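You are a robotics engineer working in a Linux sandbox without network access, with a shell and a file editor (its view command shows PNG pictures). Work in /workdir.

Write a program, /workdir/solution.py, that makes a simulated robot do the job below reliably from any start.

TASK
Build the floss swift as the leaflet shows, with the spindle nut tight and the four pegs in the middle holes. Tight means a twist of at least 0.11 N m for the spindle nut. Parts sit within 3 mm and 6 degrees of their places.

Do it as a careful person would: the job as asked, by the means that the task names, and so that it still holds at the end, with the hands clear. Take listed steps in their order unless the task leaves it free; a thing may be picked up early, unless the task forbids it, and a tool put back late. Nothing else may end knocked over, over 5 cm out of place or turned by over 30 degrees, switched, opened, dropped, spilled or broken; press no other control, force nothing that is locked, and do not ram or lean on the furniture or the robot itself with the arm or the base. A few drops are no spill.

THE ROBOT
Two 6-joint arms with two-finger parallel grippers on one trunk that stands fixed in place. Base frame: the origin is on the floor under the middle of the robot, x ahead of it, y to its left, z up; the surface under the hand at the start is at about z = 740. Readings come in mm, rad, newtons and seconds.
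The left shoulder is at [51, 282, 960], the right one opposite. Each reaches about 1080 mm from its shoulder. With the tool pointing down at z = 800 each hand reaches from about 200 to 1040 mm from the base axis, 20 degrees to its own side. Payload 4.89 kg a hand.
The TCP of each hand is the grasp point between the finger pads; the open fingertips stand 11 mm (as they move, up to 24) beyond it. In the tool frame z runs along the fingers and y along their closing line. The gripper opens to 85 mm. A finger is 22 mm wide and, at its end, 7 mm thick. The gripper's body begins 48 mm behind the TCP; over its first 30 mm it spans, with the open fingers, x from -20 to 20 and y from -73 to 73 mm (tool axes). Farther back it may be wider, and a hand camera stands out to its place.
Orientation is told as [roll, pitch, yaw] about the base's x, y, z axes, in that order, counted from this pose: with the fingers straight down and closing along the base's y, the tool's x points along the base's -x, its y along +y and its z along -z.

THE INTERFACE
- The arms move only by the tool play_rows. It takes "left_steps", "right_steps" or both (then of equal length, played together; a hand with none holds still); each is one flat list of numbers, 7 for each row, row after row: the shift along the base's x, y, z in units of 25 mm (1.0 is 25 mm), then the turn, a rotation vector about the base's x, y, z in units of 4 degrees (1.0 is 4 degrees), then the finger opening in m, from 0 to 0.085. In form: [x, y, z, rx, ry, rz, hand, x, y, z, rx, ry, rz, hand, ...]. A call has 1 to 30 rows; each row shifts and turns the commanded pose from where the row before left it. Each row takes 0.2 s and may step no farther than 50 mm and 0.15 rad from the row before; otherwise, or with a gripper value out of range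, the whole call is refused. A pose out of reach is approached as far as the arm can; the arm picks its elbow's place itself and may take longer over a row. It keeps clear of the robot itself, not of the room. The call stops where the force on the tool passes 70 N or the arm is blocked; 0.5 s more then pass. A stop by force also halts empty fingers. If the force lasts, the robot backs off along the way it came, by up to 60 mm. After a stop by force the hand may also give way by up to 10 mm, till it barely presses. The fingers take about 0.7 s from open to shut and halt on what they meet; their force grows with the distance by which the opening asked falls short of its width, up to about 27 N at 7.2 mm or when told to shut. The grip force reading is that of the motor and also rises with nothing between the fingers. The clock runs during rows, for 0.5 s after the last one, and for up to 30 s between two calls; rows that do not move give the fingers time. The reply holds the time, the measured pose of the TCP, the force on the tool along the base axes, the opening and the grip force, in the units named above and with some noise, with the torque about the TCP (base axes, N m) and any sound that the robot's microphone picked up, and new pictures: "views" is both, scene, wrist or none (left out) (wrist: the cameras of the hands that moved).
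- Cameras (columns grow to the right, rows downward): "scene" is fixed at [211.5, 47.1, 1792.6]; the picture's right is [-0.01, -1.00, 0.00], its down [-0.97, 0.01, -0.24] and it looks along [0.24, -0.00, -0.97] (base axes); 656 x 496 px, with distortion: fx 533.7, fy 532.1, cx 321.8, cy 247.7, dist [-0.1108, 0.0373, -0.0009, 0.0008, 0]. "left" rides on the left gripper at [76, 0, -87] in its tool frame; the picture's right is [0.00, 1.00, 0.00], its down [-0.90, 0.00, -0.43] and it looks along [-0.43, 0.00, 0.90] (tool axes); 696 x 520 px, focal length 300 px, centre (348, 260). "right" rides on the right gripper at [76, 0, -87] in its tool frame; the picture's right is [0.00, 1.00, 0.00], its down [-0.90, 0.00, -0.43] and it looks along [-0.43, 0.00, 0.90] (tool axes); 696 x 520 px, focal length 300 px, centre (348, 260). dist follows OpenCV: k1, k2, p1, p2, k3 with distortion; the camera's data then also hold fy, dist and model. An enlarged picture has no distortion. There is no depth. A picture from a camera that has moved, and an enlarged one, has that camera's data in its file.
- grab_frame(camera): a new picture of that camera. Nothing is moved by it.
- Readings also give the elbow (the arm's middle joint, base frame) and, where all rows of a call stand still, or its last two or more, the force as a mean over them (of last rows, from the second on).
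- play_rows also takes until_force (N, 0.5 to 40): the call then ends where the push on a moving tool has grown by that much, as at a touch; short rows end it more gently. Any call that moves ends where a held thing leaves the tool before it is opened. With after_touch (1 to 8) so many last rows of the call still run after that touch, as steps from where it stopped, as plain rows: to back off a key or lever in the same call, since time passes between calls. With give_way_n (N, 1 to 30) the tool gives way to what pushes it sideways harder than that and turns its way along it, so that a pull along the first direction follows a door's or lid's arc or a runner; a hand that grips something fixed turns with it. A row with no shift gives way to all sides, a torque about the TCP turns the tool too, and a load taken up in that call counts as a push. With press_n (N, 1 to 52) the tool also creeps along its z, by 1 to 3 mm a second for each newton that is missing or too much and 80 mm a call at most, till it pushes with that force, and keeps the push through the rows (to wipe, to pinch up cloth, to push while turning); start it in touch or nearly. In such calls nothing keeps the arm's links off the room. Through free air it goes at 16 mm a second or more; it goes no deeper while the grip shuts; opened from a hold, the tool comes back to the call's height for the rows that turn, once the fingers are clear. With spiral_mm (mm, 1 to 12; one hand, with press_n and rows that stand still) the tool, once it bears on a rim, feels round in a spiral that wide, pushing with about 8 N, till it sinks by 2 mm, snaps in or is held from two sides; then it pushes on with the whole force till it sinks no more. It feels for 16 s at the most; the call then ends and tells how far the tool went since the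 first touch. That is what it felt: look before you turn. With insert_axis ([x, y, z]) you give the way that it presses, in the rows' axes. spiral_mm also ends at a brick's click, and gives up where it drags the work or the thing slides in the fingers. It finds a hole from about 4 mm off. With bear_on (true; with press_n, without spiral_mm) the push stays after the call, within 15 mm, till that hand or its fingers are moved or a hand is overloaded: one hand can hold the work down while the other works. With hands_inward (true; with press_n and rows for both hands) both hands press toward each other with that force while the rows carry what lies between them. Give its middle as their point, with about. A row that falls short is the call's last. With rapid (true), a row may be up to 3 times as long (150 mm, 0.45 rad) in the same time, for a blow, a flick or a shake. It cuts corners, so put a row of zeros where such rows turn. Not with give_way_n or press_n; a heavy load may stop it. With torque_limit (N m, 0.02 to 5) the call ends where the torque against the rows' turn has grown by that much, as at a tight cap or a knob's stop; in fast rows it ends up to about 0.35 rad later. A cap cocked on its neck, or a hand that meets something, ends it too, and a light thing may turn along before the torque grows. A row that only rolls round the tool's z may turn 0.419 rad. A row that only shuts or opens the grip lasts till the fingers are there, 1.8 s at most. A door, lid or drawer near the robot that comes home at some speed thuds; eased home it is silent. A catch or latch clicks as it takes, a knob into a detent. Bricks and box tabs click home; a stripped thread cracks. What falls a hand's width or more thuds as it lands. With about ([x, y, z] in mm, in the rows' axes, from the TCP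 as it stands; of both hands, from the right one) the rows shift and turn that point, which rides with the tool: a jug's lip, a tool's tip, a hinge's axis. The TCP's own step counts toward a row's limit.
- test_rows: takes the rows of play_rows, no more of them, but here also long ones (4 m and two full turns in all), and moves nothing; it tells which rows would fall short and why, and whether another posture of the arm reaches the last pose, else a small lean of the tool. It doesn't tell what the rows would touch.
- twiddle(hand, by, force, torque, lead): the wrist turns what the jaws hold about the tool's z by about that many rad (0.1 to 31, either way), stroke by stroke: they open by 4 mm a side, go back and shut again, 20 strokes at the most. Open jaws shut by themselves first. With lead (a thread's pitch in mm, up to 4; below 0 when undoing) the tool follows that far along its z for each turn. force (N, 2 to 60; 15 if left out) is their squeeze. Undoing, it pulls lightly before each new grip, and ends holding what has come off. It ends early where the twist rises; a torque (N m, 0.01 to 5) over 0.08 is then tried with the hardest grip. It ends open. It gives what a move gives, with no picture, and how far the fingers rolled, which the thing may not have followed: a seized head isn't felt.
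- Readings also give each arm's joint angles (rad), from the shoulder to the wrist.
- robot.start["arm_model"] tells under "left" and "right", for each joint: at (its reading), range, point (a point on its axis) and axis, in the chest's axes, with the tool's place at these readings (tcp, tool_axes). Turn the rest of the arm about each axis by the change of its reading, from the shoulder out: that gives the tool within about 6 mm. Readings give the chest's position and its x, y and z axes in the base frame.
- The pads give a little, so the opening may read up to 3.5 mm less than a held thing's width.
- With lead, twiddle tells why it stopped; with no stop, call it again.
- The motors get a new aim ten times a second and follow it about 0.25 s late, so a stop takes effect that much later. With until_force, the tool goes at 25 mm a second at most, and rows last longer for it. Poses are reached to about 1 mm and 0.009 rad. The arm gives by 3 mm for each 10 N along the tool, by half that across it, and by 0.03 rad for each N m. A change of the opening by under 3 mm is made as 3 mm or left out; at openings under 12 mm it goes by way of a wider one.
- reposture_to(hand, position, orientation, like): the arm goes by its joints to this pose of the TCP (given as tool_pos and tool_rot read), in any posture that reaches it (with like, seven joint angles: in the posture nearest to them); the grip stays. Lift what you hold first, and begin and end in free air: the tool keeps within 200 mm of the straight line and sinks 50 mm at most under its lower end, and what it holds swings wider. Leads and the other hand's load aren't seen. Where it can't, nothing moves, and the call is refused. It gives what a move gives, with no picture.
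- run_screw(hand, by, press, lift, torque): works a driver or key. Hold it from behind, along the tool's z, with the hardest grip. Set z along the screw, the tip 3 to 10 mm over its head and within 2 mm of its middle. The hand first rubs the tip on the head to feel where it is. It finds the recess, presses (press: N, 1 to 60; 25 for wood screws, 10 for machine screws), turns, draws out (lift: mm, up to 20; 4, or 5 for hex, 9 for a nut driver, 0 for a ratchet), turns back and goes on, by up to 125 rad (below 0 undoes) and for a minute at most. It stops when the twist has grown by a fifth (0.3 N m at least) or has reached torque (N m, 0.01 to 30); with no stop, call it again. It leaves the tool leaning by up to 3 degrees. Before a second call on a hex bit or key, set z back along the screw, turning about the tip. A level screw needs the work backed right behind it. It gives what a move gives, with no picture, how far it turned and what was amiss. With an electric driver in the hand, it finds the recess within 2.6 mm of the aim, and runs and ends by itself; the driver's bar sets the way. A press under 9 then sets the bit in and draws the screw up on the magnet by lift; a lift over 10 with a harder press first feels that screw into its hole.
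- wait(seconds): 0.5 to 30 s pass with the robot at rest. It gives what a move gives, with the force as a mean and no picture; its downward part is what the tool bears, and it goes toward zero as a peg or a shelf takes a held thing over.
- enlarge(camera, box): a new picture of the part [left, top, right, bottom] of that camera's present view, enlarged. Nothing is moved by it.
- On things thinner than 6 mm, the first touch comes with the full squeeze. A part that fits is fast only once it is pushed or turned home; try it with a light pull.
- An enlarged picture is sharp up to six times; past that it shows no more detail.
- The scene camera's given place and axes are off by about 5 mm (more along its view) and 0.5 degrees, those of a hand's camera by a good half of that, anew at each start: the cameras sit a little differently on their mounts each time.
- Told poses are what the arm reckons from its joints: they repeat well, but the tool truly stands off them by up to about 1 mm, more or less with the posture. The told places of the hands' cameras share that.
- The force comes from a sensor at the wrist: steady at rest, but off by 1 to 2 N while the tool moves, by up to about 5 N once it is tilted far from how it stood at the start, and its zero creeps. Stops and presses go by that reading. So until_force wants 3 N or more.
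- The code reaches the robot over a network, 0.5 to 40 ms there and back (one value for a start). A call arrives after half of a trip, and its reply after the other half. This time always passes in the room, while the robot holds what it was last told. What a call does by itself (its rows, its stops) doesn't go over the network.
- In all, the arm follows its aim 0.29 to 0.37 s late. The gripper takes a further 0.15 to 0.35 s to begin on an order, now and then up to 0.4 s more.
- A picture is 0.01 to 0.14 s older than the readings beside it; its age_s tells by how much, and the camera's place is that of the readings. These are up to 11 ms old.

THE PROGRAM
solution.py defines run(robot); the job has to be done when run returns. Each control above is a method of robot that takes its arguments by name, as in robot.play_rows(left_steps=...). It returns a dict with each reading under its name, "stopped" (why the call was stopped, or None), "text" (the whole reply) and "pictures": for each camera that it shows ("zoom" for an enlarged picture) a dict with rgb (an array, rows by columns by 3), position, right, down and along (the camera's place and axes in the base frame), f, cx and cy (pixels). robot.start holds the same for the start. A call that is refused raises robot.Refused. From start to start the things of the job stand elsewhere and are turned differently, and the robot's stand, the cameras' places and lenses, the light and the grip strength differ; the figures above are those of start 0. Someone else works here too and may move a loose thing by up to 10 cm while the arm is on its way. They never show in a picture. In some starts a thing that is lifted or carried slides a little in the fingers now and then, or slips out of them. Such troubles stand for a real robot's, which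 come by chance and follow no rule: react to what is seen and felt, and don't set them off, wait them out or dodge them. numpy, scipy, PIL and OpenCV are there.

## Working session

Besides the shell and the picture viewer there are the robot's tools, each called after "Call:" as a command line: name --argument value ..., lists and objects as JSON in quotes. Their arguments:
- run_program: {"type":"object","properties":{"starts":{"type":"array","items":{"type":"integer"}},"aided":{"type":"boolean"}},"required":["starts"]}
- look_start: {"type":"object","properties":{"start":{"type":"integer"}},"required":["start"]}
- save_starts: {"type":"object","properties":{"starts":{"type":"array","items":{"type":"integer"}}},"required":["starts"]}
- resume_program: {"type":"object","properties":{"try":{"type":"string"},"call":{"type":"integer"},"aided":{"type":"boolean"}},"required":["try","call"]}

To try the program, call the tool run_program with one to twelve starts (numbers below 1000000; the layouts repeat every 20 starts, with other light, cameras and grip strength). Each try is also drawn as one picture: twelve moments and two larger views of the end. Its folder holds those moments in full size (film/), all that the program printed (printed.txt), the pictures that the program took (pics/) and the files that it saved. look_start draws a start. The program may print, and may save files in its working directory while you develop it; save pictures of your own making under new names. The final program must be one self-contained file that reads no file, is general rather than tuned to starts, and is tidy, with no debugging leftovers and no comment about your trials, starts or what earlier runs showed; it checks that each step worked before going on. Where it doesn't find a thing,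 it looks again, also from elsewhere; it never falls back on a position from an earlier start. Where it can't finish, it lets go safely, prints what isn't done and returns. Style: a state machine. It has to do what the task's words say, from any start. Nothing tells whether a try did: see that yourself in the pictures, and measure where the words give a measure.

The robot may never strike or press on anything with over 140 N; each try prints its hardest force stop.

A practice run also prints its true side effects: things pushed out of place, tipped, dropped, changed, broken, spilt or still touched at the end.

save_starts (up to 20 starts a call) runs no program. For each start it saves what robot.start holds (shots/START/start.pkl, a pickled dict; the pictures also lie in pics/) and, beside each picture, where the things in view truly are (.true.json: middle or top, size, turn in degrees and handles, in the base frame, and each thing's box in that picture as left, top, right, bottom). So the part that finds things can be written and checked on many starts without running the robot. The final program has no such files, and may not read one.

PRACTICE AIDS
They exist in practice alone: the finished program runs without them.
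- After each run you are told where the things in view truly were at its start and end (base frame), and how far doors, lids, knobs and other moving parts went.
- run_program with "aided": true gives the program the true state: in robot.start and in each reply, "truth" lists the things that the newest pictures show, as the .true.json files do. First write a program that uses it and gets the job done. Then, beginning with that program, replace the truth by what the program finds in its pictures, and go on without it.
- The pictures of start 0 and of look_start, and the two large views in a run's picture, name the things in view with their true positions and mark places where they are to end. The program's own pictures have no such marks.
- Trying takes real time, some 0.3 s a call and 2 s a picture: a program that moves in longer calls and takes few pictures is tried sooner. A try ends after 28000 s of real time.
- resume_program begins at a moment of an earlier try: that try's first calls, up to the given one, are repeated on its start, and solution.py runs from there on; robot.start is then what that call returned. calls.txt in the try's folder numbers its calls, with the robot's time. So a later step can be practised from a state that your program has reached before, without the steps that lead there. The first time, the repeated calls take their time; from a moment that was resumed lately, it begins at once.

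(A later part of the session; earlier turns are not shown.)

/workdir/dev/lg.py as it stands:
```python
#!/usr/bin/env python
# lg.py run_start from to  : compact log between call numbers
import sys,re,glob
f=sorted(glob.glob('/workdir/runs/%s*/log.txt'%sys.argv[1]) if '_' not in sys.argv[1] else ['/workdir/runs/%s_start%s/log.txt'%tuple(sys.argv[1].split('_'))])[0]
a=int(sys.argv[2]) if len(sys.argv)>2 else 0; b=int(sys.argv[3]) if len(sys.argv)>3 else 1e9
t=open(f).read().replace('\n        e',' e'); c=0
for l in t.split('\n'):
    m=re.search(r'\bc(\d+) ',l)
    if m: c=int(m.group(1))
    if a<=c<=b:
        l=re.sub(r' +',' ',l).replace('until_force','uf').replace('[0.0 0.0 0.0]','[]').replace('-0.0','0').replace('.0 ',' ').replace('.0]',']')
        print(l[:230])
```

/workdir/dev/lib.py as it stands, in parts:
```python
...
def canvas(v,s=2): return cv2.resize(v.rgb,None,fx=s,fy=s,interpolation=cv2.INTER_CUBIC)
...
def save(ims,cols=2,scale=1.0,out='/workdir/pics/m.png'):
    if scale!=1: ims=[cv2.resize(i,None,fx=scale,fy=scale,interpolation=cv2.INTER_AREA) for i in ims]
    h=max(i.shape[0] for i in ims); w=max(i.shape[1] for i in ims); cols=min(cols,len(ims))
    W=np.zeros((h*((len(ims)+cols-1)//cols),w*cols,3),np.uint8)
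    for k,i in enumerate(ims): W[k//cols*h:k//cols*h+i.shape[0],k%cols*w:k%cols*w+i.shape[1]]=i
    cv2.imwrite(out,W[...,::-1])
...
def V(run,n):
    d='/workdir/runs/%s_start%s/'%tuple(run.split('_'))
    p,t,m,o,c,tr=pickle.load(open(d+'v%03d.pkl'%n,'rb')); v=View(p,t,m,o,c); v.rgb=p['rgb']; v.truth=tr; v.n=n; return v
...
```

Call:
run_program --starts '[0,1,5,3]' --aided true

```text
start 0: the program ran to its end; ended at 701 s after 511 calls; force stops 0; side effects: none; picture: runs/024_start0/film.png
truly, at the start (base frame, mm): cross foot middle [495.0, 295.0, 758.0], turned 0.0 degrees; wooden hub middle [538.0, -267.0, 764.0], turned -32.0 degrees; nylon washer middle [490.0, -175.0, 760.0], turned -90.0 degrees; nylon washer middle [570.0, -175.0, 760.0], turned -90.0 degrees; swift arm middle [503.0, 365.0, 757.0], turned 0.0 degrees; swift arm middle [503.0, 430.0, 757.0], turned 0.0 degrees; swift peg middle [405.0, -95.0, 790.0], turned -90.0 degrees; swift peg middle [465.0, -95.0, 790.0], turned -90.0 degrees; swift peg middle [525.0, -95.0, 790.0], turned -90.0 degrees; swift peg middle [585.0, -95.0, 790.0], turned -90.0 degrees; spindle nut middle [391.0, -141.0, 756.0], turned -129.0 degrees; teal t-shirt middle [915.0, -456.0, 768.0], its own corners (two of the hem, then the upper outer ends) [[852.0, -438.0, 742.0], [881.0, -525.0, 742.0], [911.0, -552.0, 741.0], [871.0, -374.0, 741.0]], the middle of its top edge [1015.0, -477.0, 742.0], 20% lying open; spindle foot middle [500.0, 100.0, 791.0], turned -90.0 degrees; floss swift board middle [495.0, 100.0, 752.0], turned -90.0 degrees; swift leaflet middle [819.0, 166.0, 873.0], turned -85.0 degrees; folded teal t-shirt middle [540.0, -625.0, 771.0], turned -89.0 degrees
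truly, at the end (base frame, mm): cross foot middle [502.0, 100.0, 758.0], turned 1.0 degrees; wooden hub middle [502.0, 100.0, 782.0], turned -31.0 degrees; nylon washer middle [502.0, 100.0, 820.0], turned -88.0 degrees; swift arm middle [502.0, 100.0, 810.0], turned 90.0 degrees; swift arm middle [502.0, 100.0, 810.0], turned 0.0 degrees; swift peg middle [404.0, 101.0, 843.0], turned 179.0 degrees; swift peg middle [502.0, 198.0, 843.0], turned -91.0 degrees; swift peg middle [501.0, 2.0, 843.0], turned -90.0 degrees; swift peg middle [397.0, 3.0, 757.0], turned -11.0 degrees; spindle nut middle [502.0, 100.0, 831.0], turned 173.0 degrees; folded teal t-shirt middle [540.0, -625.0, 771.0], turned -89.0 degrees; folded teal t-shirt middle [550.0, -621.0, 750.0], turned -91.0 degrees
fourth peg: stopped in row 12 (right hand): the held thing left the tool; the commanded pose is now the measured one
fourth peg: the peg had to be moved to make room for the fingers
fourth peg: the peg sat badly in the fingers and was put down
fourth peg: the peg sat badly in the fingers and was put down
fourth peg: the peg sat badly in the fingers and was put down
fourth peg: the peg sat badly in the fingers and was put down
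fourth peg: the peg sat badly in the fingers and was put down
fourth peg: the peg sat badly in the fingers and was put down
fourth peg: the peg sat badly in the fingers and was put down
fourth peg: the peg sat badly in the fingers and was put down
Not done: fourth peg

start 1: the program ran to its end; ended at 542 s after 410 calls; force stops 0; side effects: none; picture: runs/024_start1/film.png
truly, at the start (base frame, mm): cross foot middle [495.0, 245.0, 758.0], turned 0.0 degrees; wooden hub middle [466.0, -316.0, 764.0], turned -82.0 degrees; nylon washer middle [490.0, -225.0, 760.0], turned -90.0 degrees; nylon washer middle [570.0, -225.0, 760.0], turned -90.0 degrees; swift arm middle [503.0, 315.0, 757.0], turned 0.0 degrees; swift arm middle [503.0, 380.0, 757.0], turned 0.0 degrees; swift peg middle [405.0, -145.0, 790.0], turned -90.0 degrees; swift peg middle [465.0, -145.0, 790.0], turned -90.0 degrees; swift peg middle [525.0, -145.0, 790.0], turned -90.0 degrees; swift peg middle [585.0, -145.0, 790.0], turned -90.0 degrees; spindle nut middle [391.0, -345.0, 747.0], turned 63.0 degrees; spindle foot middle [500.0, 50.0, 791.0], turned -90.0 degrees; floss swift board middle [495.0, 50.0, 752.0], turned -90.0 degrees; swift leaflet middle [815.0, 101.0, 873.0], turned -76.0 degrees; folded teal t-shirt middle [540.0, -674.0, 771.0], turned -89.0 degrees; folded teal t-shirt middle [550.0, -670.0, 750.0], turned -91.0 degrees
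truly, at the end (base frame, mm): cross foot middle [501.0, 49.0, 758.0], turned 2.0 degrees; wooden hub middle [501.0, 49.0, 782.0], turned -78.0 degrees; nylon washer middle [501.0, 49.0, 820.0], turned -89.0 degrees; swift arm middle [501.0, 49.0, 810.0], turned 92.0 degrees; swift arm middle [501.0, 49.0, 810.0], turned 2.0 degrees; swift peg middle [403.0, 46.0, 843.0], turned -178.0 degrees; swift peg middle [498.0, 147.0, 843.0], turned -89.0 degrees; swift peg middle [504.0, -49.0, 843.0], turned -88.0 degrees; swift peg middle [599.0, 52.0, 843.0], turned -178.0 degrees; spindle nut middle [501.0, 49.0, 831.0], turned 144.0 degrees; folded teal t-shirt middle [540.0, -674.0, 771.0], turned -89.0 degrees; folded teal t-shirt middle [550.0, -670.0, 750.0], turned -91.0 degrees
cross foot: stopped in row 5 (left hand): the held thing left the tool; the commanded pose is now the measured one
lower arm: the part did not go down the spindle
The floss swift is built.

start 5: the program crashed; ended at 527 s after 383 calls; force stops 0; side effects: swift peg1 on the floor; picture: runs/024_start5/film.png
truly, at the start (base frame, mm): cross foot middle [595.0, 295.0, 758.0], turned 0.0 degrees; wooden hub middle [465.0, -155.0, 764.0], turned -143.0 degrees; nylon washer middle [590.0, -175.0, 760.0], turned -90.0 degrees; nylon washer middle [670.0, -175.0, 760.0], turned -90.0 degrees; swift arm middle [603.0, 365.0, 757.0], turned 0.0 degrees; swift arm middle [603.0, 430.0, 757.0], turned 0.0 degrees; swift peg middle [505.0, -95.0, 790.0], turned -90.0 degrees; swift peg middle [565.0, -95.0, 790.0], turned -90.0 degrees; swift peg middle [625.0, -95.0, 790.0], turned -90.0 degrees; swift peg middle [685.0, -95.0, 790.0], turned -90.0 degrees;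 spindle nut middle [455.0, -277.0, 751.0], turned 6.0 degrees; spindle foot middle [600.0, 100.0, 791.0], turned -90.0 degrees; floss swift board middle [595.0, 100.0, 752.0], turned -90.0 degrees
truly, at the end (base frame, mm): cross foot middle [603.0, 99.0, 758.0], turned -13.0 degrees; wooden hub middle [603.0, 99.0, 782.0], turned -156.0 degrees; nylon washer middle [603.0, 99.0, 820.0], turned -44.0 degrees; swift arm middle [603.0, 99.0, 810.0], turned -88.0 degrees; swift arm middle [603.0, 99.0, 810.0], turned 2.0 degrees; swift peg middle [390.0, 196.0, 9.0], turned 85.0 degrees; swift peg middle [494.0, 23.0, 758.0], turned 147.0 degrees; swift peg middle [595.0, 193.0, 851.0], turned -84.0 degrees; swift peg middle [642.0, 54.0, 765.0], turned -128.0 degrees; spindle nut middle [603.0, 99.0, 831.0], turned 87.0 degrees; spindle foot middle [603.0, 99.0, 791.0], turned -103.0 degrees; floss swift board middle [595.0, 100.0, 752.0], turned -90.0 degrees; swift leaflet middle [926.0, 78.0, 873.0], turned -93.0 degrees; folded teal t-shirt middle [640.0, -625.0, 771.0], turned -89.0 degrees; folded teal t-shirt middle [650.0, -621.0, 750.0], turned -91.0 degrees
upper arm: stopped in row 5 (left hand): the held thing left the tool; the commanded pose is now the measured one
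first peg: the cross foot is not where it was expected
fourth peg: the fourth peg is not seated
Traceback (most recent call last):
  File "solution.py", line 1328, in measure
    thing.at = self.fit(thing, views, starts, 10.0, slack)
               ~~~~~~~~^^^^^^^^^^^^^^^^^^^^^^^^^^^^^^^^^^^
  File "solution.py", line 1097, in fit
    raise Setback(f'the {thing.shape.name} is not where it was expected')
<run_path>.Setback: the peg is not where it was expected

During handling of the above exception, another exception occurred:

Traceback (most recent call last):
  File "solution.py", line 1672, in run
    try: Builder(_Robot(robot)).run()
         ~~~~~~~~~~~~~~~~~~~~~~~~~~^^
  File "solution.py", line 1039, in run
    state = state()
  File "solution.py", line 1661, in g
    try: return f(self)
                ~^^^^^^
  File "solution.py", line 1299, in approach
    self.measure(thing, views)
    ~~~~~~~~~~~~^^^^^^^^^^^^^^
  File "solution.py", line 1333, in measure
    self.doubted += [thing] * thing.shape.is_round
                    ~~~~~~~~^~~~~~~~~~~~~~~~~~~~~~
TypeError: can't multiply sequence by non-int of type 'numpy.bool'

start 3: the program ran to its end; ended at 529 s after 399 calls; force stops 0; side effects: none; picture: runs/024_start3/film.png
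truly, at the start (base frame, mm): cross foot middle [545.0, 195.0, 758.0], turned 0.0 degrees; wooden hub middle [488.0, -390.0, 759.0], turned 83.0 degrees; nylon washer middle [540.0, -275.0, 760.0], turned -90.0 degrees; nylon washer middle [620.0, -275.0, 760.0], turned -90.0 degrees; swift arm middle [553.0, 265.0, 757.0], turned 0.0 degrees; swift arm middle [553.0, 330.0, 757.0], turned 0.0 degrees; swift peg middle [455.0, -195.0, 790.0], turned -90.0 degrees; swift peg middle [515.0, -195.0, 790.0], turned -90.0 degrees; swift peg middle [575.0, -195.0, 790.0], turned -90.0 degrees; swift peg middle [635.0, -195.0, 790.0], turned -90.0 degrees; spindle nut middle [395.0, -254.0, 756.0], turned 48.0 degrees; spindle foot middle [550.0, 0.0, 791.0], turned -90.0 degrees; floss swift board middle [545.0, 0.0, 752.0], turned -90.0 degrees; swift leaflet middle [873.0, -26.0, 873.0], turned -106.0 degrees
truly, at the end (base frame, mm): cross foot middle [551.0, -1.0, 758.0], turned 5.0 degrees; wooden hub middle [551.0, -1.0, 782.0], turned 164.0 degrees; nylon washer middle [551.0, -1.0, 820.0], turned -88.0 degrees; swift arm middle [551.0, -1.0, 810.0], turned -88.0 degrees; swift arm middle [551.0, -1.0, 810.0], turned 2.0 degrees; swift peg middle [453.0, -4.0, 843.0], turned -178.0 degrees; swift peg middle [548.0, 97.0, 843.0], turned -89.0 degrees; swift peg middle [554.0, -99.0, 843.0], turned -88.0 degrees; swift peg middle [649.0, 2.0, 843.0], turned -179.0 degrees; spindle nut middle [551.0, -1.0, 831.0], turned 55.0 degrees; folded teal t-shirt middle [590.0, -725.0, 771.0], turned -89.0 degrees; folded teal t-shirt middle [600.0, -721.0, 750.0], turned -91.0 degrees
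first peg: the arm is not where it was expected
last look: the cross foot is not where it was expected
last look: the arm is not where it was expected
last look: the cross foot is not where it was expected
last look: the cross foot is not where it was expected
last look: the cross foot is not where it was expected
last look: the arm is not where it was expected
The floss swift is built.
```

```bash
cd /workdir; for s in 0 1 3 5; do echo == $s; grep -n "SETBACK\|^END" runs/024_start$s/log.txt | head -20; done; grep -E "^[A-Z]" runs/024_start0/log.txt | sed -n 60,140p
```

```text
== 0
566:SETBACK stopped in row 12 (right hand): the held thing left the tool; the commanded pose is now the measured one
607:SETBACK the peg had to be moved to make room for the fingers
669:SETBACK the peg sat badly in the fingers and was put down
718:SETBACK the peg sat badly in the fingers and was put down
767:SETBACK the peg sat badly in the fingers and was put down
815:SETBACK the peg sat badly in the fingers and was put down
864:SETBACK the peg sat badly in the fingers and was put down
913:SETBACK the peg sat badly in the fingers and was put down
963:SETBACK the peg sat badly in the fingers and was put down
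1012:SETBACK the peg sat badly in the fingers and was put down
1018:END t702 wall 1022
== 1
34:SETBACK stopped in row 5 (left hand): the held thing left the tool; the commanded pose is now the measured one
255:SETBACK the part did not go down the spindle
748:END t542 wall 929
== 3
447:SETBACK the arm is not where it was expected
649:SETBACK the cross foot is not where it was expected
675:SETBACK the arm is not where it was expected
700:SETBACK the cross foot is not where it was expected
725:SETBACK the cross foot is not where it was expected
750:SETBACK the cross foot is not where it was expected
776:SETBACK the arm is not where it was expected
809:END t529 wall 843
== 5
206:SETBACK stopped in row 5 (left hand): the held thing left the tool; the commanded pose is now the measured one
506:SETBACK the cross foot is not where it was expected
701:SETBACK the fourth peg is not seated
RELEASE (second peg) c270 t371 wall 685
CHOOSE (third peg) c273 t374 wall 688
APPROACH (third peg) c273 t374 wall 688
PICK (third peg) c279 t377 wall 692
ALIGN (third peg) c283 t384 wall 699
INSERT_PEG (third peg) c289 t389 wall 706
RELEASE (third peg) c293 t392 wall 711
CHOOSE (fourth peg) c296 t394 wall 714
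APPROACH (fourth peg) c296 t394 wall 714
PICK (fourth peg) c302 t400 wall 719
ALIGN (fourth peg) c306 t406 wall 725
SETBACK stopped in row 12 (right hand): the held thing left the tool; the commanded pose is now the measured one
RECOVER (fourth peg) c308 t409 wall 729
SURVEY (fourth peg) c311 t413 wall 733
CHOOSE (fourth peg) c315 t417 wall 738
APPROACH (fourth peg) c316 t420 wall 740
SHOVE (fourth peg) c318 t422 wall 743
SETBACK the peg had to be moved to make room for the fingers
RECOVER (fourth peg) c325 t433 wall 759
SURVEY (fourth peg) c328 t438 wall 762
CHOOSE (fourth peg) c332 t441 wall 768
APPROACH (fourth peg) c333 t445 wall 770
PICK (fourth peg) c345 t454 wall 781
ALIGN (fourth peg) c349 t462 wall 789
SET_DOWN (fourth peg) c349 t462 wall 789
SETBACK the peg sat badly in the fingers and was put down
RECOVER (fourth peg) c355 t477 wall 808
SURVEY (fourth peg) c356 t478 wall 809
CHOOSE (fourth peg) c360 t484 wall 815
APPROACH (fourth peg) c361 t487 wall 817
PICK (fourth peg) c368 t493 wall 823
ALIGN (fourth peg) c372 t500 wall 829
SET_DOWN (fourth peg) c372 t500 wall 829
SETBACK the peg sat badly in the fingers and was put down
RECOVER (fourth peg) c377 t509 wall 837
SURVEY (fourth peg) c378 t510 wall 837
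CHOOSE (fourth peg) c382 t515 wall 843
APPROACH (fourth peg) c383 t519 wall 846
PICK (fourth peg) c390 t524 wall 853
ALIGN (fourth peg) c394 t532 wall 860
SET_DOWN (fourth peg) c394 t532 wall 860
SETBACK the peg sat badly in the fingers and was put down
RECOVER (fourth peg) c399 t540 wall 868
SURVEY (fourth peg) c400 t541 wall 869
CHOOSE (fourth peg) c404 t546 wall 875
APPROACH (fourth peg) c405 t550 wall 877
PICK (fourth peg) c412 t555 wall 883
ALIGN (fourth peg) c416 t563 wall 889
SET_DOWN (fourth peg) c416 t563 wall 889
SETBACK the peg sat badly in the fingers and was put down
RECOVER (fourth peg) c421 t571 wall 898
SURVEY (fourth peg) c422 t572 wall 899
CHOOSE (fourth peg) c426 t578 wall 905
APPROACH (fourth peg) c427 t581 wall 907
PICK (fourth peg) c434 t586 wall 913
ALIGN (fourth peg) c438 t594 wall 920
SET_DOWN (fourth peg) c438 t594 wall 920
SETBACK the peg sat badly in the fingers and was put down
RECOVER (fourth peg) c443 t602 wall 929
SURVEY (fourth peg) c444 t604 wall 930
CHOOSE (fourth peg) c448 t609 wall 936
APPROACH (fourth peg) c449 t612 wall 939
PICK (fourth peg) c456 t618 wall 946
ALIGN (fourth peg) c460 t626 wall 952
SET_DOWN (fourth peg) c460 t626 wall 952
SETBACK the peg sat badly in the fingers and was put down
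RECOVER (fourth peg) c465 t634 wall 960
SURVEY (fourth peg) c466 t635 wall 961
CHOOSE (fourth peg) c470 t640 wall 968
APPROACH (fourth peg) c471 t644 wall 971
PICK (fourth peg) c478 t650 wall 977
ALIGN (fourth peg) c482 t658 wall 983
SET_DOWN (fourth peg) c482 t658 wall 983
SETBACK the peg sat badly in the fingers and was put down
RECOVER (fourth peg) c487 t666 wall 991
SURVEY (fourth peg) c488 t667 wall 991
CHOOSE (fourth peg) c492 t672 wall 997
APPROACH (fourth peg) c493 t676 wall 999
PICK (fourth peg) c500 t681 wall 1006
ALIGN (fourth peg) c504 t689 wall 1011
SET_DOWN (fourth peg) c504 t689 wall 1011
```

```bash
cd /workdir; dev/lg.py 024_0 296 356
```

```text
CHOOSE (fourth peg) c296 t394 wall 714
APPROACH (fourth peg) c296 t394 wall 714
 c297 t398.2 r n15 [628.8 -49.5 878.1] [0 0.3 -0.1] F [1.5 -0.5 -0.4] Tz 03 o 40.3 g 0.1 e [0.1 -0.2 -0.4] [0 0.3 -0.1]
 m56 peg v [298] merit 0.77 seen 80 [585.4 -94.6 790.8] tilt [-0.1 -0.3] up yaw 0 d [-3.3 -0.3 1.3] err [0.4 0.4 0.8] 0.06s
 choice ('cost 0 room 5.0', '[585.2 -94.6 831]', 'yaw 0 pitch 0 open 40') 0.03s
 c300 t399.6 r n3 [585.7 -94.7 868.6] [0 0.2 -0.1] F [0.6 0.5 0.3] Tz 04 o 40.3 g 0 e [0.5 -0.1 -0.4] [0 0.2 -0.1]
 m57 peg v [298, 301] merit 0.84 seen 164 [585.4 -94.6 791] tilt [-0.1 -0.4] up yaw -0.1 d [0 0 0.2] err [0.4 0.4 1] 0.10s
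 choice ('cost 0 room 5.0', '[585.2 -94.6 831.1]', 'yaw 0 pitch 0 open 40') 0.02s
PICK (fourth peg) c302 t400 wall 719
 c303 t400.8 r n2 [584.8 -95 856.8] [0 0 0.3] F [0.1 -0.5 0] Tz 02 o 40.3 g 0 e [-0.4 -0.4 -0.3] [0 0 0.3]
 c304 t403.3 r n9 [584.7 -95.1 831.1] [0 0 0.2] F [0.2 0.2 0.4] Tz 03 o 40.3 g 0.1 uf e [-0.5 -0.5 -0.4] [0 0 0.2]
 c305 t404.6 r n1 [584.6 -95.1 831.1] [-0.1 0 0.2] F [0.2 0.4 0.2] Tz 02 o 18.7 g 26.8 e [-0.6 -0.5 -0.4] [-0.1 0 0.2]
 c306 t406.2 r n5 [585 -95 855.8] [-0.1 0 0.2] F [0.9 -0.2 -0.4] Tz 04 o 18.7 g 26.3 e [-0.2 -0.4 -0.7] [-0.1 0 0.2]
ALIGN (fourth peg) c306 t406 wall 725
 choice ('cost 1.6 room 5.0', '[599.8 98.5 885.3]', 'yaw 89 pitch 0 open 31') 0.01s
 c308 t409.1 r n17 [592.5 27.5 906.3] [-0.1 0.2 53] F [0.5 -0.1 0.4] Tz 03 o 0 g 20.5 STOP stopped in row 12 (right hand): the held thing left the tool; the commanded pose is now th
SETBACK stopped in row 12 (right hand): the held thing left the tool; the commanded pose is now the measured one
RECOVER (fourth peg) c308 t409 wall 729
 c309 t410.2 r n2 [592.7 27.5 906.3] [0 0.1 52.9] F [0.2 -0.2 0.1] Tz 04 o 0 g 20.3 e [0.2 0 0] [0.1 0.1 -0.1]
 c310 t411.5 r n1 [592.7 27.5 906.3] [0 0.1 52.9] F [0.2 -0.1 0] Tz 03 o 13 g 0.1 e [0.2 0 0] [0.1 0.1 -0.1]
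 c311 t412.6 r n2 [592.6 27.5 919.3] [0 0.1 52.9] F [0.8 0.7 0] Tz 03 o 13 g 0 e [-0.1 0 0] []
SURVEY (fourth peg) c311 t413 wall 733
 c312 t414.8 r n8 [460.9 -119.8 1020.4] [-0.1 0.2 0.1] F [0.8 -0.3 -0.1] Tz 04 o 85.3 g 0.1 e [-0.5 -0.1 0.4] [-0.1 0.2 0.1]
 c313 t416.7 l n6 [460.8 320.1 1019.7] [0.1 0 -0.3] F [-0.5 0.8 0.5] Tz 01 o 85.3 g 0.1 e [-0.6 -0.2 -0.3] [0.1 0 -0.3]
 m58 spindle foot v [314, 315] merit 0.69 seen 174 [503.1 100.2 758] tilt [0 0] up yaw 90.9 d [0.2 -0.1 0.4] err [1.1 0.2 0] 0.41s
 m59 arm v [314, 315] merit 0.95 seen 434 [502.7 99.9 810.4] tilt [0.1 -0.2] up yaw 89.8 d [-0.4 -0.3 0.4] err [0.7 -0.1 0.4] 0.49s
 m60 peg v [314, 315] merit 0.84 seen 129 [502.9 197.9 844.4] tilt [-0.5 -0.8] up yaw 89.8 d [0 0.1 0.3] err [0.9 -0.1 1.4] 0.07s
 m61 peg v [314, 315] merit 0.86 seen 128 [501.8 1.8 844.3] tilt [0.5 -0.8] up yaw 89.8 d [-0.4 -0.1 0.7] err [0.8 -0.2 1.3] 0.06s
 m62 peg v [314, 315] merit 0.89 seen 172 [404.7 100.9 843] tilt [0 -0.3] up yaw 179.8 d [0.1 0.7 -0.4] err [0.7 -0.1 0] 0.07s
 m63 peg v [314, 315] merit 0.24 seen 137 [601.4 99.4 854] tilt [-0.6 1.3] up yaw 179.8 d [0.9 0 9.7] err [100.4 97.4 11] 0.09s
 search v [314, 315] 1 0.6s peg[583 -59 757]87
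CHOOSE (fourth peg) c315 t417 wall 738
 c316 t420.4 l n6 [416.7 530.8 1039.8] [0 -0.1 -0.3] F [-0.8 0.2 0.8] Tz 0.01 o 85.3 g 0.2 e [0.3 0.5 -0.2] [0 -0.1 -0.3]
APPROACH (fourth peg) c316 t420 wall 740
 c317 t422.5 r n7 [622.2 -13 846.7] [0 0.1 0.1] F [1.1 0.9 0.3] Tz 02 o 40.3 g 0 e [-0.8 0.6 0.2] [0 0.1 0.1]
 m64 peg v [318] merit 0.80 seen 108 [582.3 -58.6 757.4] tilt [31.4 -82] up yaw -28.1 d [-0.7 0 -0.1] err [0.3 0.4 0.4] 0.07s
 choice None 0.30s
SHOVE (fourth peg) c318 t422 wall 743
 choice ('cost 0 room 5.0', '[582.3 -58.6 792.8]', 'yaw 0 pitch 0 open 0') 0.03s
 c320 t424.4 r n1 [622.3 -13.2 846.7] [0 0 0.1] F [1.2 0.7 0.1] Tz 02 o 0 g 19.9 e [-0.7 0.4 0.2] [0 0 0.1]
 c321 t426.1 r n5 [581.5 -58.7 800.9] [0 0.1 0.1] F [1.4 -0.1 0.1] Tz 02 o 0 g 19.9 e [-0.8 -0.1 0.1] [0 0.1 0.1]
 c322 t427.9 r n7 [581.4 -58.7 788.9] [0 0.1 0.1] F [0.5 0.6 0.8] Tz 02 o 0 g 19.5 uf STOP row 6 
 c323 t429 r n2 [581.4 -58.7 788.9] [0 0.1 0.1] F [-0.5 -0.4 4.4] Tz 02 o 0 g 19.2 e [0 0 2.5] []
 c324 t431.9 r n11 [601.5 -24.3 786.7] [0 0.1 0.1] F [0 0.2 -0.4] Tz 03 o 0 g 20.1 uf e [0.1 -0.2 0.3] [0 0 0]
 c325 t432.9 r n2 [601.3 -24.3 806.2] [0 0 0.1] F [1 0.5 -0.9] Tz 03 o 0 g 19.5 e [-0.1 -0.2 -0.2] [0 -0.1 0]
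SETBACK the peg had to be moved to make room for the fingers
RECOVER (fourth peg) c325 t433 wall 759
 c326 t434 r n2 [601.3 -24.3 806.1] [0 0.1 0.1] F [1.3 0.5 -1] Tz 04 o 0 g 19.9 e [-0.1 -0.2 -0.3] [0 0 0]
 c327 t435.3 r n1 [601.3 -24.3 806.1] [0 0 0.1] F [1 0.5 -0.8] Tz 03 o 13 g 0.1 e [-0.1 -0.2 -0.3] [0 -0.1 0]
 c328 t437.6 r n8 [601.3 -24.4 920.1] [0 0 0.1] F [0.1 0.3 -0.7] Tz 03 o 13 g 0 e [0 -0.1 0.8] []
SURVEY (fourth peg) c328 t438 wall 762
 c329 t439.5 r n6 [461.3 -119.8 1020.3] [-0.2 0.2 0.1] F [1.1 1.1 -1.1] Tz 03 o 85.3 g 0 e [-0.1 -0.1 0.3] [-0.2 0.2 0.1]
 c330 t441.3 l n6 [460.7 320.7 1019.7] [0.1 0 -0.3] F [-0.7 0.6 0.6] Tz 0.00 o 85.3 g 0.1 e [-0.7 0.4 -0.3] [0.1 0 -0.3]
 m65 spindle foot v [331, 332] merit 0.67 seen 177 [503.1 100.4 758.3] tilt [0 0] up yaw 90.9 d [0 0.2 0.3] err [1.1 0.4 0.3] 0.37s
 m66 arm v [331, 332] merit 0.95 seen 431 [502.7 100 810.5] tilt [0.1 -0.3] up yaw 89.8 d [-0.4 -0.4 0.3] err [0.7 0 0.5] 0.47s
 m67 peg v [331, 332] merit 0.85 seen 128 [502.9 197.9 844.6] tilt [-0.6 -0.9] up yaw 89.8 d [0 0 0.4] err [0.9 -0.1 1.6] 0.06s
 m68 peg v [331, 332] merit 0.86 seen 129 [501.9 1.9 844.3] tilt [0.2 -0.6] up yaw 89.8 d [-0.3 0 0.4] err [0.9 -0.1 1.3] 0.06s
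 m69 peg v [331, 332] merit 0.88 seen 171 [404.7 101 843] tilt [0 -0.4] up yaw 179.8 d [0.2 0.8 -0.5] err [0.7 0 0] 0.07s
 m70 peg v [331, 332] merit 0.22 seen 134 [602.4 99.5 853.5] tilt [0.2 1.7] up yaw 179.8 d [1.8 0 9] err [100.4 -98.5 10.5] 0.09s
 search v [331, 332] 1 0.5s peg[593 -55 757]87
CHOOSE (fourth peg) c332 t441 wall 768
 c333 t444.9 l n6 [415.8 530.9 1040.6] [0 -0.1 -0.2] F [-0.9 -0.2 0.4] Tz 01 o 85.3 g 0 e [-0.6 0.6 0.6] [0 -0.1 -0.2]
APPROACH (fourth peg) c333 t445 wall 770
 c334 t447 r n7 [632.2 -9.5 846.1] [0 0.1 0.1] F [0.7 0.5 -0.2] Tz 03 o 40.3 g 0.1 e [-0.3 0.1 0] [0 0.1 0.1]
 m71 peg v [335] merit 0.79 seen 107 [591.2 -55.5 756.9] tilt [33.1 -81.8] up yaw -47 d [-1.3 -0.9 -0.2] err [1.2 -0.5 -0.1] 0.06s
 choice ('cost 19.8 room 1.8', '[597.3 -47.4 774.5]', 'yaw 22 pitch 39 open 28') 0.32s
 c337 t449.9 r n9 [597.2 -46.7 812.6] [0.3 40.2 22.2] F [2.7 1.1 -1.4] Tz 0.00 o 29.2 g 0 e [-0.1 0.7 0.1] [0.1 0.2 0]
 m72 peg v [335, 338] merit 0.70 seen 215 [591.2 -55 758.6] tilt [33.3 -82] up yaw -49.5 d [-0.1 0.6 1.8] err [1.2 0 1.6] 0.10s
 choice ('cost 18.1 room 1.8', '[590.8 -49.4 780.2]', 'yaw 22 pitch 19 open 28') 0.34s
 c340 t451.9 r n4 [590.8 -49 818.9] [-0.1 20.1 22] F [1.5 1 -1.2] Tz 0.00 o 29.2 g 0.1 e [0 0.4 0.7] [-0.1 0.1 -0.1]
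 m73 peg v [335, 341] merit 0.76 seen 215 [591 -55.2 758.1] tilt [32.7 -81.3] up yaw -43.5 d [-0.1 -0.2 -0.5] err [1 -0.2 1.1] 0.11s
 choice ('cost 18.3 room 1.8', '[596.2 -47.4 774.7]', 'yaw 21 pitch 39 open 28') 0.35s
 c343 t453.8 r n4 [596.3 -47 813.3] [0.2 40.2 22.2] F [2.6 1.4 -2.2] Tz 0.03 o 29.2 g 0 e [0.1 0.4 0.6] [0.1 0.3 0.1]
 m74 peg v [335, 344] merit 0.69 seen 215 [591.1 -54.9 759] tilt [33 -81.7] up yaw -48.2 d [0.1 0.3 0.8] err [1.1 0.1 2] 0.12s
 choice ('cost 16.6 room 1.8', '[590.3 -49.5 779.1]', 'yaw 22 pitch 19 open 28') 0.42s
PICK (fourth peg) c345 t454 wall 781
 c346 t456.3 r n6 [590.5 -49.1 805] [-0.3 19.8 21.9] F [1.4 0.8 -0.2] Tz 0.00 o 29.2 g 0 e [0.2 0.4 -0.1] [-0.2 -0.3 0]
 c347 t458.8 r n9 [590.3 -49.1 779] [-0.3 19.8 21.9] F [1.2 -0.2 -1] Tz 04 o 29.2 g 0 uf e [0 0.4 -0.3] [-0.2 -0.3 0]
 c348 t460.2 r n1 [590.3 -49.1 779] [-0.3 19.8 21.9] F [1 0.3 -0.8] Tz 02 o 14.8 g 26.8 e [0 0.4 -0.3] [-0.2 -0.3 0]
 c349 t461.9 r n5 [590.5 -49 803.4] [-0.3 19.8 21.9] F [1.4 0.2 -1.4] Tz 04 o 14.8 g 26.9 e [0.2 0.5 -0.9] [-0.2 -0.3 0]
ALIGN (fourth peg) c349 t462 wall 789
 choice None 0.00s
SET_DOWN (fourth peg) c349 t462 wall 789
 choice ('cost 0.1 room 5.0', '[396.6 1.5 778.2]', 'yaw -90 pitch 19 open 27') 0.10s
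 c351 t468.8 r n30 [396.7 2.4 888.9] [-0.3 19.8 -90.1] F [1 -0.6 -0.3] Tz 0.02 o 14.8 g 26.6 
 c352 t470.6 r n6 [396.5 1.7 802.5] [-0.3 19.8 -90.1] F [1.2 -0.3 0] Tz 0.03 o 14.8 g 26.2 e [-0.1 0.2 -0.7] [-0.2 0.3 0]
 c353 t473.1 r n9 [396.5 2 778.8] [-0.3 19.8 -90.1] F [1 0.4 1.9] Tz 0.05 o 14.8 g 26.6 uf e [-0.1 0.5 -0.2] [-0.2 0.3 0]
 c354 t474.4 r n1 [396.2 1.8 777.7] [-0.3 19.8 -90.1] F [1.5 -0.2 -0.1] Tz 0.06 o 28.1 g 0 e [-0.4 0.3 -1.3] [-0.2 0.3 0]
 c355 t476.9 r n9 [396.2 1.5 920.4] [-0.3 19.8 -90.1] F [1.6 0.4 -1.1] Tz 0.04 o 28.1 g 0 e [0 -0.3 0] []
SETBACK the peg sat badly in the fingers and was put down
RECOVER (fourth peg) c355 t477 wall 808
 c356 t477.9 r n2 [396.2 1.5 920.2] [-0.3 19.8 -90.1] F [1.8 0.1 -1] Tz 0.05 o 28.1 g 0.1 e [0 -0.3 -0.2] []
SURVEY (fourth peg) c356 t478 wall 809
```

View /workdir/runs/024_start0/film.png

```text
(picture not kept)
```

```bash
cd /workdir; grep -E "^[A-Z]" runs/024_start5/log.txt | sed -n 44,100p | cut -c1-60 | paste - - - ; dev/lg.py 024_0 356 372 | grep -v " c3"
```

```text
RELEASE (upper washer) c166 t229 wall 299	CHOOSE (spindle nut) c169 t231 wall 302	APPROACH (spindle nut) c169 t231 wall 302
PICK (spindle nut) c175 t240 wall 311	ALIGN (spindle nut) c179 t248 wall 320	THREAD (spindle nut) c188 t260 wall 340
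START_NUT (spindle nut) c189 t262 wall 343	SCREW (spindle nut) c190 t266 wall 364	TIGHTEN (spindle nut) c238 t372 wall 633
RELEASE (spindle nut) c252 t389 wall 696	TRUE_UP (first peg) c255 t392 wall 700	SETBACK the cross foot is not where it was expected
RECOVER (first peg) c266 t406 wall 722	SURVEY (first peg) c267 t408 wall 723	CHOOSE (first peg) c271 t412 wall 728
APPROACH (first peg) c272 t416 wall 730	PICK (first peg) c278 t419 wall 734	ALIGN (first peg) c282 t426 wall 741
INSERT_PEG (first peg) c290 t436 wall 752	RELEASE (first peg) c294 t438 wall 757	CHOOSE (second peg) c297 t441 wall 761
APPROACH (second peg) c297 t441 wall 761	PICK (second peg) c303 t445 wall 765	ALIGN (second peg) c307 t452 wall 772
INSERT_PEG (second peg) c314 t458 wall 780	RELEASE (second peg) c318 t461 wall 787	CHOOSE (third peg) c321 t464 wall 791
APPROACH (third peg) c321 t464 wall 791	PICK (third peg) c327 t467 wall 795	ALIGN (third peg) c331 t474 wall 801
INSERT_PEG (third peg) c338 t481 wall 810	RELEASE (third peg) c342 t484 wall 815	CHOOSE (fourth peg) c345 t487 wall 818
APPROACH (fourth peg) c345 t487 wall 818	PICK (fourth peg) c351 t491 wall 822	ALIGN (fourth peg) c355 t498 wall 829
INSERT_PEG (fourth peg) c364 t507 wall 839	RELEASE (fourth peg) c371 t512 wall 864	SETBACK the fourth peg is not seated
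RECOVER (fourth peg) c374 t515 wall 879	SURVEY (fourth peg) c375 t516 wall 886	CHOOSE (first peg) c379 t521 wall 905
APPROACH (first peg) c380 t524 wall 908	Traceback (most recent call last):	During handling of the above exception, another exception oc
Traceback (most recent call last):	TypeError: can't multiply sequence by non-int of type 'numpy	
```

View /workdir/runs/024_start5/film.png

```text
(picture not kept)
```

```bash
cd /workdir; dev/lg.py 024_5 355 374; dev/lg.py 024_5 238 271 | cut -c1-200
```

```text
 c355 t497.9 r n5 [685.1 -95.2 854.8] [0.2 0 0] F [-0.5 -0.3 -0.1] Tz 0.02 o 18.9 g 25.6 e [0.2 -0.3 -1.2] [0.2 0 0]
ALIGN (fourth peg) c355 t498 wall 829
 choice ('cost 1.4 room 5.0', '[695.8 77.9 884.1]', 'yaw 76 pitch 0 open 31') 0.01s
 c357 t501.9 r n16 [698.4 92.7 907.3] [0.6 0 76.2] F [-0.1 -0.9 0] Tz 0.05 o 18.9 g 25.4 e [-1.1 -0.8 -1.3] [0 0.3 -0.3]
 m71 peg v [358] merit 0.82 seen 82 [698 93.4 866.6] tilt [0.1 0.7] up yaw 76.2 d [0.1 0.9 -1.3] err [0 1.4 -1.4] 0.10s
 m72 arm v [358, 359] merit 0.92 seen 305 [600 100.8 809.7] tilt [0 0] dn yaw 166.7 d [-0.9 1.1 0.1] err [0 0.8 -0.3] 0.11s
 choice ('cost 0.7 room 5.0', '[695.3 77.7 885.5]', 'yaw 76 pitch 0 open 31') 0.01s
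 c361 t503.9 r n5 [696.4 78.1 901.7] [-0.2 -0.1 77] F [-0.4 -0.3 0.6] Tz 0.04 o 18.9 g 25.7 e [1.1 0.4 -0.3] [0.1 -0.1 0.3]
 c362 t505 r n2 [694.5 77.6 902.1] [-0.2 -0.1 77] F [0.4 0.2 0.7] Tz 0.05 o 18.9 g 25.5 e [0.5 0.3 -0.1] [0.1 -0.1 0.3]
 c363 t506.1 r n2 [695.4 77.3 902.4] [-0.2 -0.1 77] F [0.3 0.1 0.2] Tz 0.04 o 18.9 g 26.1 e [0.8 0 0.3] [0.1 -0.1 0.3]
 c364 t507.2 r n2 [695.2 77.8 902.2] [-0.2 -0.1 77] F [-0.1 -0.2 0.4] Tz 0.05 o 18.9 g 24.9 e [0.8 0.3 0.3] [0.1 -0.1 0.3]
INSERT_PEG (fourth peg) c364 t507 wall 839
 c365 t508.7 r n4 [695.5 77.6 891] [-0.3 -0.1 77] F [0.2 0.1 0.5] Tz 0.05 o 18.9 g 25.4 uf e [1.1 0.1 0.4] [0 -0.2 0.3]
 m73 arm v [366, 367] merit 0.92 seen 275 [600.5 100.6 810] tilt [0.7 3] dn yaw 166.7 d [0.4 -0.3 0.3] err [0.5 0.6 0] 0.07s
 c368 t510.9 r n7 [695.2 77.7 890.7] [-0.2 -0.1 77] F [0 -0.1 0.2] Tz 0.03 o 18.4 g 25.9 heard: thud, thud e [0.8 0.2 0.1] [0.1 -0.1 0.3]
 m74 arm v [369, 370] merit 0.53 seen 271 [600.8 98.6 809.4] tilt [-0.6 0] dn yaw 167.2 d [0.8 -2.3 -0.3] err [0.8 -0.4 -1.6] 0.06s
 c371 t512.1 r n2 [695.7 78.1 885.5] [-0.2 -0.1 77] F [0 0.3 0.9] Tz 0.05 o 18.4 g 26.2 uf e [1.3 0.6 0.1] [0.1 -0.1 0.3]
RELEASE (fourth peg) c371 t512 wall 864
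 c372 t513.4 r n1 [695.8 78.1 885.5] [-0.2 -0.1 77] F [-0.1 -0.2 0.7] Tz 0.04 o 31.2 g 0.1 e [1.4 0.6 0.1] [0.1 -0.1 0.3]
 c373 t514.7 r n3 [695.2 78 920] [-0.2 -0.1 77] F [0.3 0.1 -0.5] Tz 0.01 o 31.2 g 0 e [-0.6 -0.1 -0.3] []
 m75 peg v [374] merit 0.17 seen 84 [694.2 81 847.1] tilt [0.6 -0.6] up yaw 166.7 d [-1.2 2.7 3.8] err [-2.8 -44 8.1] 0.04s
SETBACK the fourth peg is not seated
RECOVER (fourth peg) c374 t515 wall 879
 c238 t372.4 r n29 [600.8 100.1 851.7] [-0.1 -0.1 51.7] F [0.4 -0.3 0.5] Tz -0.10 o 25.6 g 25.4 torque_limit STOP row 14
TIGHTEN (spindle nut) c238 t372 wall 633
 c239 t373.5 r n2 [600.8 100.1 851.7] [-0.1 -0.1 52.1] F [-2.1 -1.8 10.2] Tz 0.02 o 25.6 g 25.5 e [0 0 5] [0 0 0.3]
 c240 t374.6 r n2 [600.8 100.2 851.6] [-0.3 -0.2 48.7] F [-1.7 -2.3 10.9] Tz 0.18 o 25.6 g 25.5 e [0 0.1 4.9] [0 -0.2 1]
 c241 t375.7 r n2 [601 100.1 851.4] [-0.2 -0.2 44.3] F [-1.2 -2 9.3] Tz 0.19 o 25.6 g 26 e [0.2 0 4.7] [0 -0.1 0.6]
 c242 t376.8 r n2 [601.5 100.3 850.6] [0.1 0.1 40.2] F [-0.1 -1 6.3] Tz 0.08 o 25.6 g 25.6 e [0.6 0.2 3.9] [0 0.3 0.5]
 c243 t377.9 r n2 [601.6 100.2 849.9] [0 -0.1 36.3] F [-0.9 -0.9 6.1] Tz 0.15 o 25.3 g 26.3 e [0.7 0.1 3.2] [0.1 0.1 0.6]
 c244 t379 r n2 [601.6 100.2 849.5] [-0.1 -0.3 32.2] F [1.1 -0.9 6.3] Tz 0.18 o 25.3 g 25.9 e [0.7 0.1 2.8] [0.1 -0.1 0.5]
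 c245 t380.1 r n2 [601.6 99.9 849.4] [0 -0.4 28.3] F [-0.3 1.6 4.9] Tz 0.17 o 25.3 g 26 e [0.7 -0.2 2.7] [0.2 -0.2 0.6]
 c246 t381.2 r n2 [601.5 100.1 849.2] [0.2 0 24.4] F [-0.5 -1 4.2] Tz 0.20 o 25.3 g 25.6 e [0.6 0 2.5] [0.3 0.2 0.7]
 c247 t382.3 r n2 [601.6 100.2 849.2] [0.1 -0.1 20.5] F [0 -1.2 5.4] Tz 0.21 o 24.8 g 26.1 e [0.7 0.1 2.5] [0.2 0.1 0.9]
 c248 t383.4 r n2 [601.7 100.2 849.2] [0.1 -0.1 16.6] F [-0.1 -0.6 4.8] Tz 0.20 o 24.8 g 25.4 e [0.8 0.2 2.5] [0.2 0.1 1]
 c249 t384.5 r n2 [601.6 100.3 849] [0.1 -0.3 12.4] F [1.1 -1 5] Tz 0.20 o 25.3 g 25.8 e [0.6 0.3 2.3] [0.3 -0.1 0.7]
 c250 t385.6 r n2 [601.8 100.6 848.9] [0.1 0 8.5] F [0.5 -0.2 4.8] Tz 0.21 o 25.3 g 25.8 e [0.8 0.6 2.2] [0.2 0.1 0.9]
 c251 t386.7 r n2 [601.4 100.2 848.8] [0.2 -0.1 4.5] F [-1 -0.1 4.9] Tz 0.21 o 25.3 g 25.8 e [0.4 0.2 2.1] [0.3 0.1 0.9]
 c252 t388.7 r n2 [601.6 100.1 850.7] [0.1 0 4.2] F [-0.3 -0.2 0.1] Tz 0.03 o 25.3 g 25.7 e [0.6 0.1 0] [0.2 0.1 0.6]
RELEASE (spindle nut) c252 t389 wall 696
 c253 t391 r n1 [601.6 100.1 850.7] [0.1 0 4.2] F [0.6 -0.7 0.8] Tz 0.03 o 38.1 g 0 e [0.6 0.1 0] [0.2 0.1 0.6]
 c254 t392.3 r n3 [601.1 100 875.7] [0.2 0 4.2] F [0.2 0.3 -0.4] Tz 0.00 o 38.1 g 0.1 e [-0.5 -0.1 0.4] [0.1 0 0]
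 m39 spindle nut v [255] merit 0.68 seen 56 [600.5 100.2 831.7] tilt [-0.2 0.5] up yaw 89.8 d [-0.4 0.3 1.1] err [-0.5 0.2 0.7] 0.05s
TRUE_UP (first peg) c255 t392 wall 700
 c256 t393.9 r n4 [615.1 44.5 952.5] [-0.1 -0.2 -0.2] F [-0.3 0 -0.1] Tz 0.02 o 85.1 g 0 e [-0.7 -0.3 -0.1] [-0.1 -0.2 -0.2]
 m40 spindle foot v [257] merit 0.43 seen 81 [603 98.9 757.5] tilt [0 0.1] up yaw 75.1 d [2.2 -0.9 -0.1] err [2 -1.1 -0.5] 0.16s
 m41 cross foot v [257] merit 0.54 seen 87 [600.9 99.8 757.5] tilt [0 0] dn yaw 167.1 d [0.1 0 -0.1] err [-0.1 -0.2 -0.5] 0.13s
 m42 arm v [257] merit 0.94 seen 252 [600.7 99.7 809.8] tilt [-0.1 0] up yaw 79.6 d [-0.3 -0.1 0.3] err [-0.3 -0.3 -0.2] 0.18s
 choice ('cost 0.1 room 5.0', '[703.9 80.9 828.4]', 'yaw -10 pitch 0 open 52') 0.03s
 c259 t396.1 r n5 [704.2 80.7 854.6] [-0.1 -0.3 -10.4] F [-0.3 -0.3 0.7] Tz 0.03 o 52.5 g 0 e [0.3 -0.2 0.2] [0 -0.1 0]
 c260 t398.6 r n9 [704.3 80.9 828.7] [-0.1 -0.3 -10.4] F [0.2 0.3 1] Tz 0.02 o 52.5 g 0 uf e [0.4 0 0.6] [0 -0.1 0]
 c261 t400.8 r n1 [704.3 80.9 828.7] [-0.1 -0.3 -10.4] F [0.1 0.1 1.2] Tz 0.05 o 30.1 g 26 e [0.4 0 0.6] [0 -0.1 0]
 c262 t401.7 r n1 [703.3 76.8 828.7] [-0.1 -0.3 -12.9] F [1 0.1 0.5] Tz 0.02 o 30.1 g 25.5 e [0.4 0.5 0.6] [0 0 0]
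 c263 t403 r n1 [703.3 76.8 828.8] [-0.1 -0.3 -12.9] F [0.6 0.4 0.3] Tz 0.01 o 52.5 g 0 e [0.4 0.5 0.7] [0 0 0]
 c264 t404.9 r n6 [703.2 76.5 915.4] [-0.1 -0.3 -12.9] F [0.3 0.2 0.4] Tz 0.00 o 52.5 g 0 e [-0.1 -0.3 -0.3] []
 c265 t406.4 r n4 [615.5 44.8 952.4] [] F [0.4 -0.3 0.1] Tz 0.02 o 85.1 g 0 e [-0.4 0 -0.1] []
 m43 spindle foot v [266] merit 0.51 seen 57 [609.4 93.6 757.4] tilt [0 0.1] up yaw 76.8 d [8.5 -6.2 -0.1] err [8.4 -6.4 -0.6] 0.15s
 m44 cross foot v [266] merit 0.31 seen 70 [603.3 106.9 757.5] tilt [0 0] dn yaw 162.9 d [2.4 7.1 0] err [2.3 6.9 -0.5] 0.14s
SETBACK the cross foot is not where it was expected
RECOVER (first peg) c266 t406 wall 722
 c267 t407.8 r n2 [615.6 44.8 952.4] [] F [0.8 -0.1 0.1] Tz 0.02 o 85.1 g 0 e [-0.3 0 -0.1] []
SURVEY (first peg) c267 t408 wall 723
 c268 t409.7 r n6 [559.5 -120.4 1019.5] [] F [0.4 -0.3 0.7] Tz 0.04 o 85.1 g 0.1 e [-0.5 -0.2 -0.5] []
 c269 t411.6 l n6 [560.1 319.2 1020.1] [0.4 0.2 0] F [0.1 0.6 -0.5] Tz 0.00 o 85.1 g 0 e [0.1 -0.6 0.1] [0.4 0.2 0]
 m45 spindle foot v [270, 271] merit 0.60 seen 175 [600.9 99.7 757.6] tilt [0 0.1] up yaw 76.2 d [-0.1 -0.1 0.1] err [-0.1 -0.3 -0.4] 0.31s
 m46 arm v [270, 271] merit 0.94 seen 502 [600.6 100.2 809.9] tilt [-0.2 -0.1] up yaw 77.6 d [-0.3 0.5 0.3] err [0.6 0.2 -0.1] 0.38s
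 m47 peg v [270, 271] merit 0.19 seen 138 [621.5 194.4 848.4] tilt [-0.5 0.3] up yaw 77.6 d [-0.1 -1.7 5.2] err [-3.5 289.4 58.4] 0.07s
 m48 peg v [270, 271] merit 0.26 seen 116 [580.8 4.1 852.1] tilt [0.3 1.3] up yaw 77.6 d [1.3 -0.6 8.4] err [15.8 99.1 62.1] 0.06s
 m49 peg v [270, 271] merit 0.12 seen 157 [504.9 121.7 849.5] tilt [0.1 -0.1] up yaw 167.6 d [0.2 0.3 6.7] err [-0.1 216.7 59.5] 0.07s
 m50 peg v [270, 271] merit 0.20 seen 125 [699.2 78.9 845] tilt [-1 0.4] up yaw 167.6 d [3 -0.5 1] err [14.2 173.9 55] 0.09s
 search v [270, 271] 4 0.9s peg[505 -95 794]0 peg[565 -95 792]0 peg[686 -95 791]1 peg[625 -95 791]0
CHOOSE (first peg) c271 t412 wall 728
```

```bash
cd /workdir/dev; cat > t.py <<'E'
from lib import *
ims=[canvas(V('024_5',n),1) for n in (358,359,366,367,369,370)]
save(ims,2)
E
python t.py; for s in 0 1 3 5; do grep -A6 "^INSERT_PEG" ../runs/024_start$s/log.txt | grep -E " m[0-9]+ arm" | cut -c1-130; echo; done
```

```text
      m42 arm v [243, 244] merit 0.94 seen 303 [502.7 99.8 810.4] tilt [0.0 -0.4] up yaw 89.9 d [0.4 0.1 0.1] err [0.7 -0.2 0.4] 0
      m48 arm v [268, 269] merit 0.94 seen 286 [502.5 100.0 810.6] tilt [-0.0 -0.4] up yaw 89.8 d [0.3 0.1 0.2] err [0.5 0.0 0.6] 
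      m54 arm v [291, 292] merit 0.94 seen 280 [502.0 99.5 810.1] tilt [-0.2 -0.1] dn yaw 179.6 d [0.1 -0.1 0.1] err [-0.0 -0.5 0.

      m50 arm v [317, 318] merit 0.95 seen 300 [501.2 48.8 810.6] tilt [-0.5 -0.3] up yaw 91.9 d [-0.0 0.2 0.1] err [0.2 -0.2 0.6]
      m56 arm v [342, 343] merit 0.95 seen 286 [501.4 48.8 810.4] tilt [-0.1 -0.4] up yaw 91.6 d [0.1 0.1 -0.0] err [0.4 -0.2 0.4]
      m62 arm v [366, 367] merit 0.93 seen 288 [501.2 47.8 810.7] tilt [-0.2 -3.6] dn yaw -178.3 d [0.1 -0.1 0.8] err [0.2 -1.2 -0
      m63 arm v [369, 370] merit 0.95 seen 279 [501.4 48.0 810.2] tilt [-0.2 -0.1] dn yaw -178.2 d [0.3 0.1 0.3] err [0.4 -1.0 0.2
      m69 arm v [398, 399] merit 0.94 seen 264 [501.1 48.4 810.1] tilt [-0.2 -0.1] dn yaw -178.1 d [0.1 0.2 -0.0] err [0.1 -0.6 0.

      m51 arm v [260, 261] merit 0.87 seen 292 [550.9 -1.5 810.3] tilt [-0.1 0.1] up yaw 91.6 d [-0.0 -0.1 0.2] err [-0.1 -0.5 0.3
      m57 arm v [287, 288] merit 0.84 seen 281 [551.0 -1.2 810.1] tilt [-0.0 0.1] up yaw 91.8 d [0.1 -0.1 0.0] err [0.0 -0.2 0.1] 
      m63 arm v [310, 311] merit 0.90 seen 286 [550.8 -1.7 810.2] tilt [0.2 -3.5] dn yaw -178.4 d [0.0 -0.2 0.7] err [-0.2 -0.7 0.
      m64 arm v [313, 314] merit 0.90 seen 278 [551.1 -1.6 809.4] tilt [0.1 -0.1] dn yaw -178.2 d [0.3 -0.1 -0.0] err [0.1 -0.6 -0
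      m70 arm v [339, 340] merit 0.91 seen 263 [550.9 -1.7 809.8] tilt [0.2 0.0] dn yaw -178.2 d [-0.1 -0.1 0.0] err [-0.1 -0.7 -0

      m55 arm v [292, 293] merit 0.92 seen 302 [600.2 100.6 810.0] tilt [-0.0 0.0] up yaw 77.6 d [-0.2 0.3 -0.3] err [0.2 0.6 -0.0
      m61 arm v [316, 317] merit 0.93 seen 286 [600.6 100.3 810.0] tilt [-0.0 -0.0] up yaw 77.5 d [0.2 -0.3 -0.0] err [0.6 0.3 0.0
      m67 arm v [340, 341] merit 0.92 seen 281 [600.4 100.5 809.8] tilt [-0.1 -0.1] dn yaw 166.7 d [0.2 0.0 0.3] err [0.4 0.5 -0.2
      m73 arm v [366, 367] merit 0.92 seen 275 [600.5 100.6 810.0] tilt [0.7 3.0] dn yaw 166.7 d [0.4 -0.3 0.3] err [0.5 0.6 0.0] 
      m74 arm v [369, 370] merit 0.53 seen 271 [600.8 98.6 809.4] tilt [-0.6 -0.0] dn yaw 167.2 d [0.8 -2.3 -0.3] err [0.8 -0.4 -1
```

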